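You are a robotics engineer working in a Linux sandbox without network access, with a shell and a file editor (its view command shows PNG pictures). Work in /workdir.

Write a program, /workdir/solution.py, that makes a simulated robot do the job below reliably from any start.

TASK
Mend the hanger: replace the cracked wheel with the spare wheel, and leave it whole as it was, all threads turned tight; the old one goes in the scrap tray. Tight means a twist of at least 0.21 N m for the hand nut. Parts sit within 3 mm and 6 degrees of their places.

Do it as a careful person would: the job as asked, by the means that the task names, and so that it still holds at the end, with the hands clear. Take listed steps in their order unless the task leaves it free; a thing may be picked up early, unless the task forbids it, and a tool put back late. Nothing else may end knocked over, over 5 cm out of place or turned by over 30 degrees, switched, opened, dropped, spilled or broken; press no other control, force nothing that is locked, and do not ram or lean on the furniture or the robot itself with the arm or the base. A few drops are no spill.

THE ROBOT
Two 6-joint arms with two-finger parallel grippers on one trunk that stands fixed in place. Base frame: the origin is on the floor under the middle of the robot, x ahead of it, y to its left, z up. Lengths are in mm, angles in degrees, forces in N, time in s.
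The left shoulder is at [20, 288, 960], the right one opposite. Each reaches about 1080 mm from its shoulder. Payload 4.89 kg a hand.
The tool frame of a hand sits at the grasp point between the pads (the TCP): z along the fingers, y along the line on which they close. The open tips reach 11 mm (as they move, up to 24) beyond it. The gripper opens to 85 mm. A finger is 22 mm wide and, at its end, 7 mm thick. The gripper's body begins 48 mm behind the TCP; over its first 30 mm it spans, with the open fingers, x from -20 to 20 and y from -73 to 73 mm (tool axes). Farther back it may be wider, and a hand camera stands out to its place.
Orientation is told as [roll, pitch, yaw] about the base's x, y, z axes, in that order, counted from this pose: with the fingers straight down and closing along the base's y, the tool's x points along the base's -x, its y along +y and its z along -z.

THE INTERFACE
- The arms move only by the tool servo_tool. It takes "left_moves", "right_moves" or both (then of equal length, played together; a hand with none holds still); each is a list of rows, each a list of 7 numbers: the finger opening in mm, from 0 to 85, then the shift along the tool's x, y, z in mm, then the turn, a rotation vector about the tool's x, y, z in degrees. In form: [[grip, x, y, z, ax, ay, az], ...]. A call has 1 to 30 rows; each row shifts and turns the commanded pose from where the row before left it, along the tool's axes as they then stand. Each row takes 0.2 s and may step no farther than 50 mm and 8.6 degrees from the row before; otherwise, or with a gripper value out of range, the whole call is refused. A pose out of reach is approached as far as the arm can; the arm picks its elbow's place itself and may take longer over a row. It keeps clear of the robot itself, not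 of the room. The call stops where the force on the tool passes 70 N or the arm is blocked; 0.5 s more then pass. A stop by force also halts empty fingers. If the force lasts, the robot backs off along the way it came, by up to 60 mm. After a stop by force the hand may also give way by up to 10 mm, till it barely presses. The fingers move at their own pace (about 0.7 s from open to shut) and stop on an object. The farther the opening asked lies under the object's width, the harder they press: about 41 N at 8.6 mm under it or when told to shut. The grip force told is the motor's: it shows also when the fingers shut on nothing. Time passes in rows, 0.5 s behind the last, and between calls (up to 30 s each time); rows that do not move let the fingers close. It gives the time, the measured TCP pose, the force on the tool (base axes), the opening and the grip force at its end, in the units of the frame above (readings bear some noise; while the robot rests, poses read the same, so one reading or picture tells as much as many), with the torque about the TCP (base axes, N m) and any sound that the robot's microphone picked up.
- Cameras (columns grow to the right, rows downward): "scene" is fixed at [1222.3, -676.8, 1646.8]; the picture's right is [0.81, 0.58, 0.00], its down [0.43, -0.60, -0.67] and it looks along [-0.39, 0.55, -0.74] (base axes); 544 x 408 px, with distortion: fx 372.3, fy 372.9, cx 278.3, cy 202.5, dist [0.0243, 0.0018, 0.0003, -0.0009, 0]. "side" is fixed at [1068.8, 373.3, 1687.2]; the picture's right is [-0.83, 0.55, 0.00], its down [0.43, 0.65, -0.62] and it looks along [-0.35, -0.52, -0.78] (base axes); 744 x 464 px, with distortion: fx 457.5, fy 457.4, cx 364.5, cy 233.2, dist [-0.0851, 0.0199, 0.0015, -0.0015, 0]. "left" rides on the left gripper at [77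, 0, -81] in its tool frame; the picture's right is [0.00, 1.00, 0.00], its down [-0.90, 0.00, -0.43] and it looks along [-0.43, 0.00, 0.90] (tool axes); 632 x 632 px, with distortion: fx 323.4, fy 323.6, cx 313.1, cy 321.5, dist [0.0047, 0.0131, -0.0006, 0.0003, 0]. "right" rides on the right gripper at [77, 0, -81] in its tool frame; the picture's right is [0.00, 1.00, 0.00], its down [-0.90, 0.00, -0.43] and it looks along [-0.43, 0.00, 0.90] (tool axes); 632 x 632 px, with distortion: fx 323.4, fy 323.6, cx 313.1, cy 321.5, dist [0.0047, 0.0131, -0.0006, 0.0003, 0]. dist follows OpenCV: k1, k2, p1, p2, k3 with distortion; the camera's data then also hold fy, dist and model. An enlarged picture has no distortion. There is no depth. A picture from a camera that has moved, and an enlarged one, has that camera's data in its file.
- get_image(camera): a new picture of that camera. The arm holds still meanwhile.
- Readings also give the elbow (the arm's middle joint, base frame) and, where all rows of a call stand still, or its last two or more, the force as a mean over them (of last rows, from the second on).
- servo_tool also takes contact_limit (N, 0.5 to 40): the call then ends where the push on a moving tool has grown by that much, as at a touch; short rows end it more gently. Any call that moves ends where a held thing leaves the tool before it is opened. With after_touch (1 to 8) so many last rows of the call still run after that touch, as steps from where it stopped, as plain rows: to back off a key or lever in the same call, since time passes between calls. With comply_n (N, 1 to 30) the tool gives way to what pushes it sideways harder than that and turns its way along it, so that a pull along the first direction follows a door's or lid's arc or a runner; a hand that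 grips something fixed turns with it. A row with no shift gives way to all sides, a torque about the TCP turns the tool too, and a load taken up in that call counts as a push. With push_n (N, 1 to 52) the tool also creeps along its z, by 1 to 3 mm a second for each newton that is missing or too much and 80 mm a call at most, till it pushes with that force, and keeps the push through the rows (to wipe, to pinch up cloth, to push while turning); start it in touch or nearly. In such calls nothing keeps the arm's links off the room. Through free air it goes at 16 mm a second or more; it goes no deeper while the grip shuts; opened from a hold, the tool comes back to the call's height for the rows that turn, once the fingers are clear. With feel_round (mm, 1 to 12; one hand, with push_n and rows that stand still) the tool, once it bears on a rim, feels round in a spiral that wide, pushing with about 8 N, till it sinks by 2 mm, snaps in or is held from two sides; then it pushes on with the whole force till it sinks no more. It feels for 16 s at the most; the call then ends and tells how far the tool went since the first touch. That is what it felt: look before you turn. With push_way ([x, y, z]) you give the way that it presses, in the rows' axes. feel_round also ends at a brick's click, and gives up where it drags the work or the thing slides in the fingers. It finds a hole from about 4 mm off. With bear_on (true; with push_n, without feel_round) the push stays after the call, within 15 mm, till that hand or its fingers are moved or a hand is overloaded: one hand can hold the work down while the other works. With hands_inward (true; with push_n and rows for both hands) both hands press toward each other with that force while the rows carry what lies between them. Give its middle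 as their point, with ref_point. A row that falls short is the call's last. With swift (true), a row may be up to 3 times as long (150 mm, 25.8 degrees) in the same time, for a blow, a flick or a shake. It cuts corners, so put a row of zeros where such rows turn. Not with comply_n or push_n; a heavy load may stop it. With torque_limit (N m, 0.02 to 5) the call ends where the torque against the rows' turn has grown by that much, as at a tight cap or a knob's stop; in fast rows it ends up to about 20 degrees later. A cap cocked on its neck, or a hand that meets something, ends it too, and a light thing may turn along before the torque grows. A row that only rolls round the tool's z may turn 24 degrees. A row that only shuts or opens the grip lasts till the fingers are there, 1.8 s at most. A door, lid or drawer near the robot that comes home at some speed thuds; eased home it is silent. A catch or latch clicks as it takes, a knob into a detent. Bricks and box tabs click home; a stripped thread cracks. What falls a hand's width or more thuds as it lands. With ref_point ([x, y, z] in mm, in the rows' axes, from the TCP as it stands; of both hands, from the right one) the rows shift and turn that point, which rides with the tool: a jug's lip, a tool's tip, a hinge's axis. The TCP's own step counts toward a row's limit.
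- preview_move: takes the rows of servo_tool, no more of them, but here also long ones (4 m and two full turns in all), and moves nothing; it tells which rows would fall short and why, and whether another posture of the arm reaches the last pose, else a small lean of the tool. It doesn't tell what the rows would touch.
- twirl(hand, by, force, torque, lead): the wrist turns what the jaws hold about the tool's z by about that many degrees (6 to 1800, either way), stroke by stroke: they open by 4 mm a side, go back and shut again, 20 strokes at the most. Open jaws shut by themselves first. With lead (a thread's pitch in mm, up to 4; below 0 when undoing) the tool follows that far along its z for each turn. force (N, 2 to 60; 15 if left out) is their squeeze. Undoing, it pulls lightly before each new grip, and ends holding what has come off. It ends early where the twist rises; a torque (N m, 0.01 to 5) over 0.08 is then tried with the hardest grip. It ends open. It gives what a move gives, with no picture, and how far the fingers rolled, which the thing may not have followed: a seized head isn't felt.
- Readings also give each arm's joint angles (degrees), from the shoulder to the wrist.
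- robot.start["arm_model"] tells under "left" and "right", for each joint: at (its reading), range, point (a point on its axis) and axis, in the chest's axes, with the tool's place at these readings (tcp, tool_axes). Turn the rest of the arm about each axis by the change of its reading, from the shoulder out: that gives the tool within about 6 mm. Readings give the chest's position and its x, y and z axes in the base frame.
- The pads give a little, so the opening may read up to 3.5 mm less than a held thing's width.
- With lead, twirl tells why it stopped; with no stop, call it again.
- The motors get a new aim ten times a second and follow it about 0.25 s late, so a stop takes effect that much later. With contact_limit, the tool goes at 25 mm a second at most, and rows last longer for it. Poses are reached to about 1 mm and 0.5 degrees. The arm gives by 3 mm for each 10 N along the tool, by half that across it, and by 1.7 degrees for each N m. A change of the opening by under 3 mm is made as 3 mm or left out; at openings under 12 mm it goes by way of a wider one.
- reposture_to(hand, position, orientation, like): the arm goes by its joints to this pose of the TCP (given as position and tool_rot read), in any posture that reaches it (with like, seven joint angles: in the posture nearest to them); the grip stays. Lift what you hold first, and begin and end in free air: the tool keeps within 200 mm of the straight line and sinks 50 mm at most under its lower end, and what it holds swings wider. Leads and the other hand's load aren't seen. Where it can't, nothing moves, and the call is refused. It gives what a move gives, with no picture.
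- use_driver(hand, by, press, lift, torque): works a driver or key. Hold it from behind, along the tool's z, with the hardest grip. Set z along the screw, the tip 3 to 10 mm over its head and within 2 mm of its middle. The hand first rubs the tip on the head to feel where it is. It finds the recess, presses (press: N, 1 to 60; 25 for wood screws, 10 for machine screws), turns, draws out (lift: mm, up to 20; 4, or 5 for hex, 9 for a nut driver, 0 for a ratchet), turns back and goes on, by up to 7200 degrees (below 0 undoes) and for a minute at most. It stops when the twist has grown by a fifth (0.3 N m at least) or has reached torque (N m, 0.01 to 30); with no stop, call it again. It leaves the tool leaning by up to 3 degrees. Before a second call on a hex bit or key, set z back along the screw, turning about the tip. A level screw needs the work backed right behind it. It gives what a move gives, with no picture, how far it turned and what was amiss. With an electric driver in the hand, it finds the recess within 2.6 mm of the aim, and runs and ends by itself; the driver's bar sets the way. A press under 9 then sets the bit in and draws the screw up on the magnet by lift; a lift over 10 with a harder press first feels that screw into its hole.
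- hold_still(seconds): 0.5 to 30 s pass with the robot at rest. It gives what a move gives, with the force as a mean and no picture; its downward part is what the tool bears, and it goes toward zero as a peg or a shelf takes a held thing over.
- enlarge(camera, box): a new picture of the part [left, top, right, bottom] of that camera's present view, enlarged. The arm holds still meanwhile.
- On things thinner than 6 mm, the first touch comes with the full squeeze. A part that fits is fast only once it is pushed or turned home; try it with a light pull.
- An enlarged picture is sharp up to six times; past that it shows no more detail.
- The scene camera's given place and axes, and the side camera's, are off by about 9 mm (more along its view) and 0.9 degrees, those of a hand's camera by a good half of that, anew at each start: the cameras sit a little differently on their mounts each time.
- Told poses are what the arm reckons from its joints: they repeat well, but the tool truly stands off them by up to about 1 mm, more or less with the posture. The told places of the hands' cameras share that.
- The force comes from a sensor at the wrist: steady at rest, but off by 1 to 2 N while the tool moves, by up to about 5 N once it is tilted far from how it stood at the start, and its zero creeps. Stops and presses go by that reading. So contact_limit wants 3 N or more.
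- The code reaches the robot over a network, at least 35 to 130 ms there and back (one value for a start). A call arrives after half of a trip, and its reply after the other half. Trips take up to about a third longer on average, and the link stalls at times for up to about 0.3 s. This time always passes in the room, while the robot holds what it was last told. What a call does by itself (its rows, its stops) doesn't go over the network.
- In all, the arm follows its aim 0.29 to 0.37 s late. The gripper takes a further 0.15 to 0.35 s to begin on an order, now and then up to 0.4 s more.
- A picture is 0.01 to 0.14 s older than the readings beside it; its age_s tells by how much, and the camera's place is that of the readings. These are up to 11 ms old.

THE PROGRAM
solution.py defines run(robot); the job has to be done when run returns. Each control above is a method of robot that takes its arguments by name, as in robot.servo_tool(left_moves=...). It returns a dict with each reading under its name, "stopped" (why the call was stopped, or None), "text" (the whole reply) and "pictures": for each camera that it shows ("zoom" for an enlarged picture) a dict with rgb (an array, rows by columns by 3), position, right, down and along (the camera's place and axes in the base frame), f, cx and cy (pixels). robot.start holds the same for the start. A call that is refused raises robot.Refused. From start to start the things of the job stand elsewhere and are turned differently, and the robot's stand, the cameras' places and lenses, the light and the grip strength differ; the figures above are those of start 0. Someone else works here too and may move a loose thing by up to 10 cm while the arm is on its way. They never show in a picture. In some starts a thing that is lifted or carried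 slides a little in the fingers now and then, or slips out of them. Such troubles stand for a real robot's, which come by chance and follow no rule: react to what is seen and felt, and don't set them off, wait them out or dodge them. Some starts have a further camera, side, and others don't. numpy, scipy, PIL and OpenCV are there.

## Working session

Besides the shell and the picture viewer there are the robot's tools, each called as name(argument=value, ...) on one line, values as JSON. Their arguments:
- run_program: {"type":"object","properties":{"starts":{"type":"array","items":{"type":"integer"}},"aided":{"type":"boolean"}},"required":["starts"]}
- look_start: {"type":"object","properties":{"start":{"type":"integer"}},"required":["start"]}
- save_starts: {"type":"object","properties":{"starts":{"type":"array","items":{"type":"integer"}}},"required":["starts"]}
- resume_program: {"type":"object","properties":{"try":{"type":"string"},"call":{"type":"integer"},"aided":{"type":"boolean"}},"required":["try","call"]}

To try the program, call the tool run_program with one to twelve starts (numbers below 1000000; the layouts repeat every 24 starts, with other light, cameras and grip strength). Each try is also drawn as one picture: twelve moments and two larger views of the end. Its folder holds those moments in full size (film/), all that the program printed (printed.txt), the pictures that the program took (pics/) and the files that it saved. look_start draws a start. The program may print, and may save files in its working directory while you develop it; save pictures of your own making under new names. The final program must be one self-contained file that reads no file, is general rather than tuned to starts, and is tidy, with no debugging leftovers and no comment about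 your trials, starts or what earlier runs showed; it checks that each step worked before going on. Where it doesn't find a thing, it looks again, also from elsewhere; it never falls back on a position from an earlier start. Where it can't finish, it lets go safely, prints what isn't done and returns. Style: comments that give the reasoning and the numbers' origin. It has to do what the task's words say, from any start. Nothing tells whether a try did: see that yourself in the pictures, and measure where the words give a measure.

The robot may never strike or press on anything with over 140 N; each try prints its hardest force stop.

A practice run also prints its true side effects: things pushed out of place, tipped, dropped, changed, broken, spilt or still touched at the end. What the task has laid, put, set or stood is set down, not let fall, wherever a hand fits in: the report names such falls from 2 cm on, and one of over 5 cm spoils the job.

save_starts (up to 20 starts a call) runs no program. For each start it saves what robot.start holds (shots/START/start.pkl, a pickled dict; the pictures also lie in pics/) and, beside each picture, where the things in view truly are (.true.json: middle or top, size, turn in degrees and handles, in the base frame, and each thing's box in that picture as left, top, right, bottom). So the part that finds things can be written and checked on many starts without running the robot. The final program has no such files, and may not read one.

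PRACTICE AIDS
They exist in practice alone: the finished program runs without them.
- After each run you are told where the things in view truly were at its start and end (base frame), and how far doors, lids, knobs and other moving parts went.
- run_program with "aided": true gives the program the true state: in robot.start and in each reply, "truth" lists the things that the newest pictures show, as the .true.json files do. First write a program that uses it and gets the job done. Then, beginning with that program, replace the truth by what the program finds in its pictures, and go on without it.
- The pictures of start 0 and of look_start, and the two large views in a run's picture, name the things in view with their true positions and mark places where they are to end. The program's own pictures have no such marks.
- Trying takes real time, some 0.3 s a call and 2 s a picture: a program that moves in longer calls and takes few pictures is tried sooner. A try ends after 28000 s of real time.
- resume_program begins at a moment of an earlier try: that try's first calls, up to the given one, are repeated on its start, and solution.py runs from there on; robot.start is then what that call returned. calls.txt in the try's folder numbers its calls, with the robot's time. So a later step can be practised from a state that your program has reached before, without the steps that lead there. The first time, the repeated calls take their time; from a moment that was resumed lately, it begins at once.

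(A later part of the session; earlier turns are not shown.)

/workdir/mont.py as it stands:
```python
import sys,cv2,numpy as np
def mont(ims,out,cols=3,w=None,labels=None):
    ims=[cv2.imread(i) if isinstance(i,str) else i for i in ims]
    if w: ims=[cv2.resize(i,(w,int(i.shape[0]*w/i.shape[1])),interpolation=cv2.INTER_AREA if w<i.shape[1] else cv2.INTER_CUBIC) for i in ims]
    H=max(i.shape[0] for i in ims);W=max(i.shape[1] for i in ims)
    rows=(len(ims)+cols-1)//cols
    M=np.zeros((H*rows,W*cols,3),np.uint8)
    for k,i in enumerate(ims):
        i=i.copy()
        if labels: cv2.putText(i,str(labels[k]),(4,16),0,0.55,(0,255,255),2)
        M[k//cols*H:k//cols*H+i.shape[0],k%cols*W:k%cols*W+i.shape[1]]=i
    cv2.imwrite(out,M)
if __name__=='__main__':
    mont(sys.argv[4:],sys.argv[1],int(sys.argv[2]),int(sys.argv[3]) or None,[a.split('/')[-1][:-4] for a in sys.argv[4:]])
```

View /tmp/m.png

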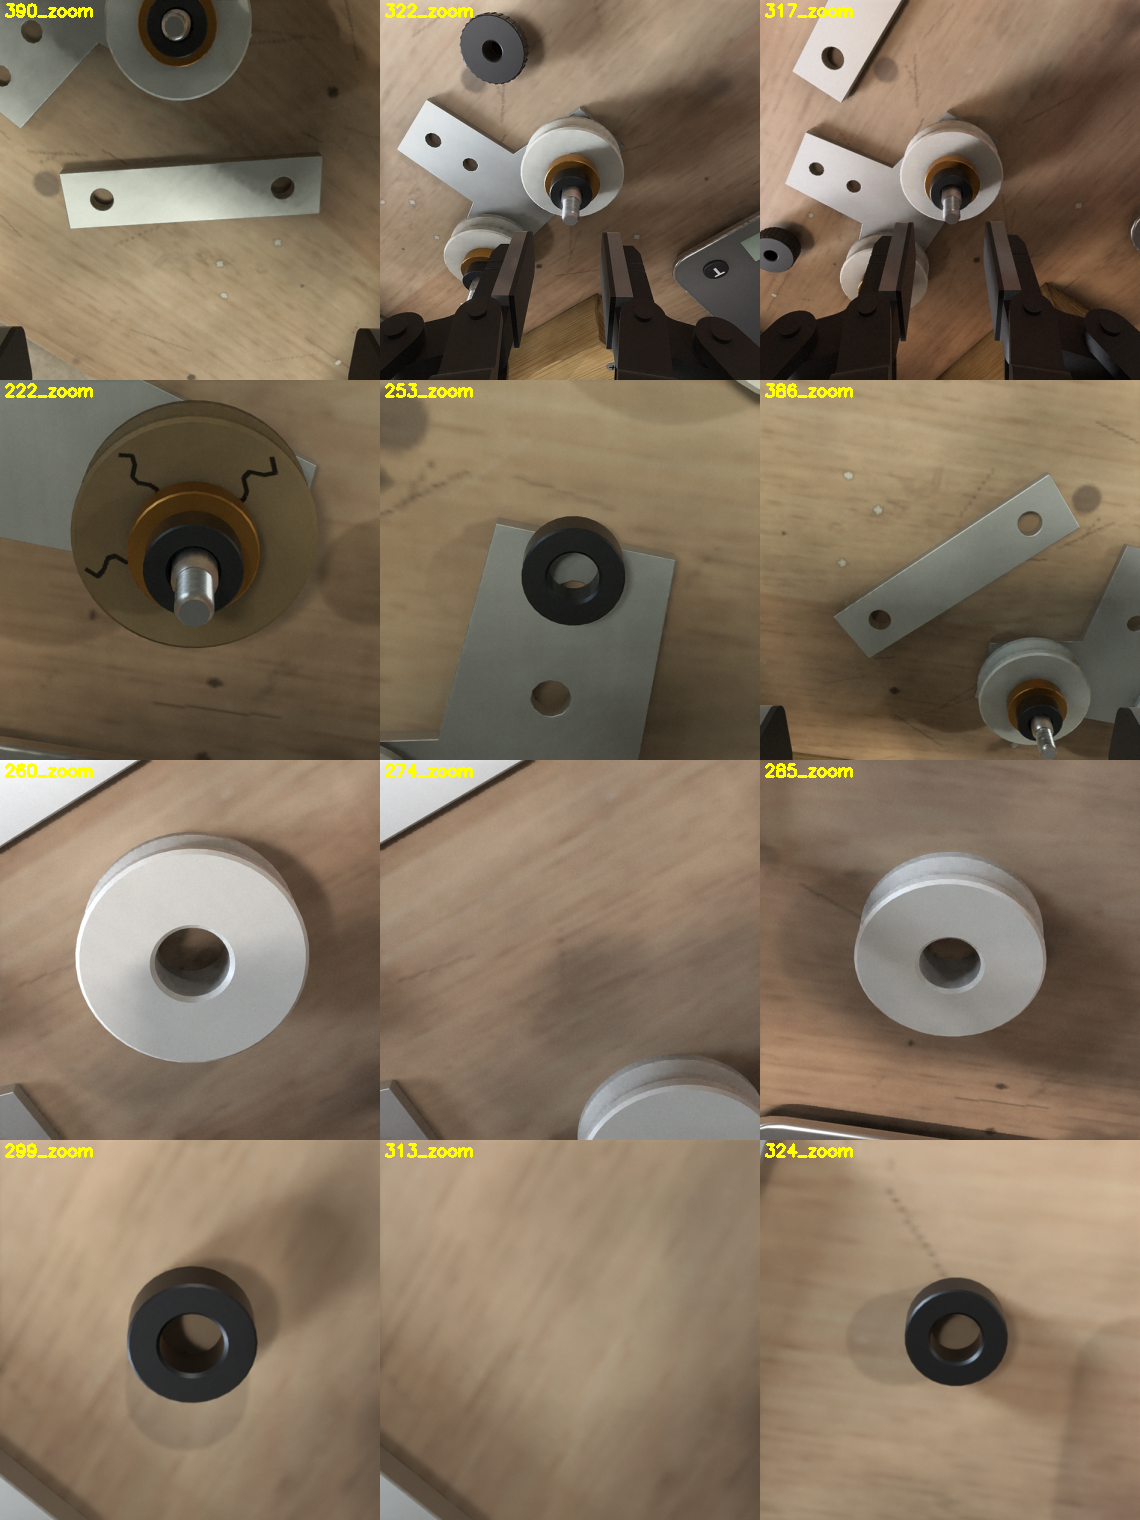

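```bash
cd /workdir && python3 mont.py /tmp/m.png 3 420 $(ls runs/021_start242/pics/3[78]*_right.png | tail -3); grep -c -E '#dev|note\(' solution.py; python3 -m py_compile solution.py && echo ok
```

```text
0
ok
```

View /tmp/m.png

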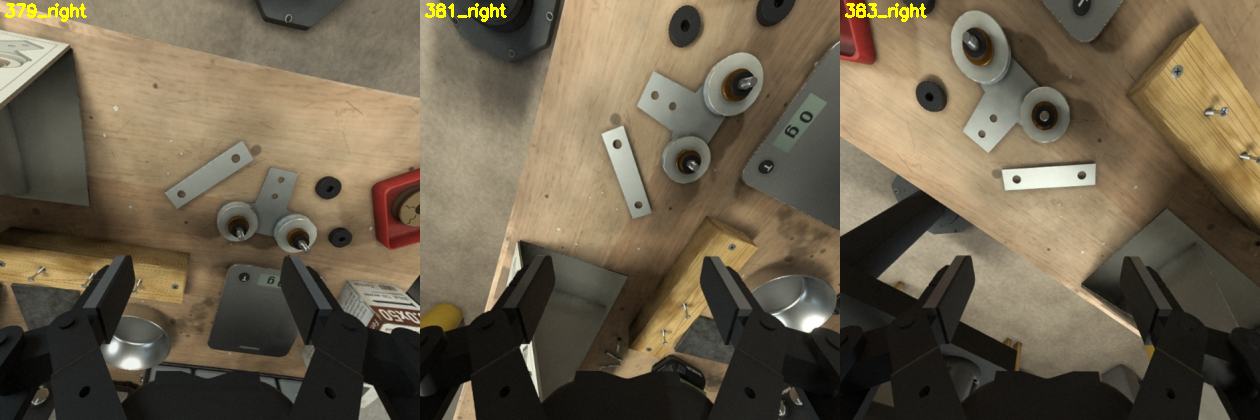

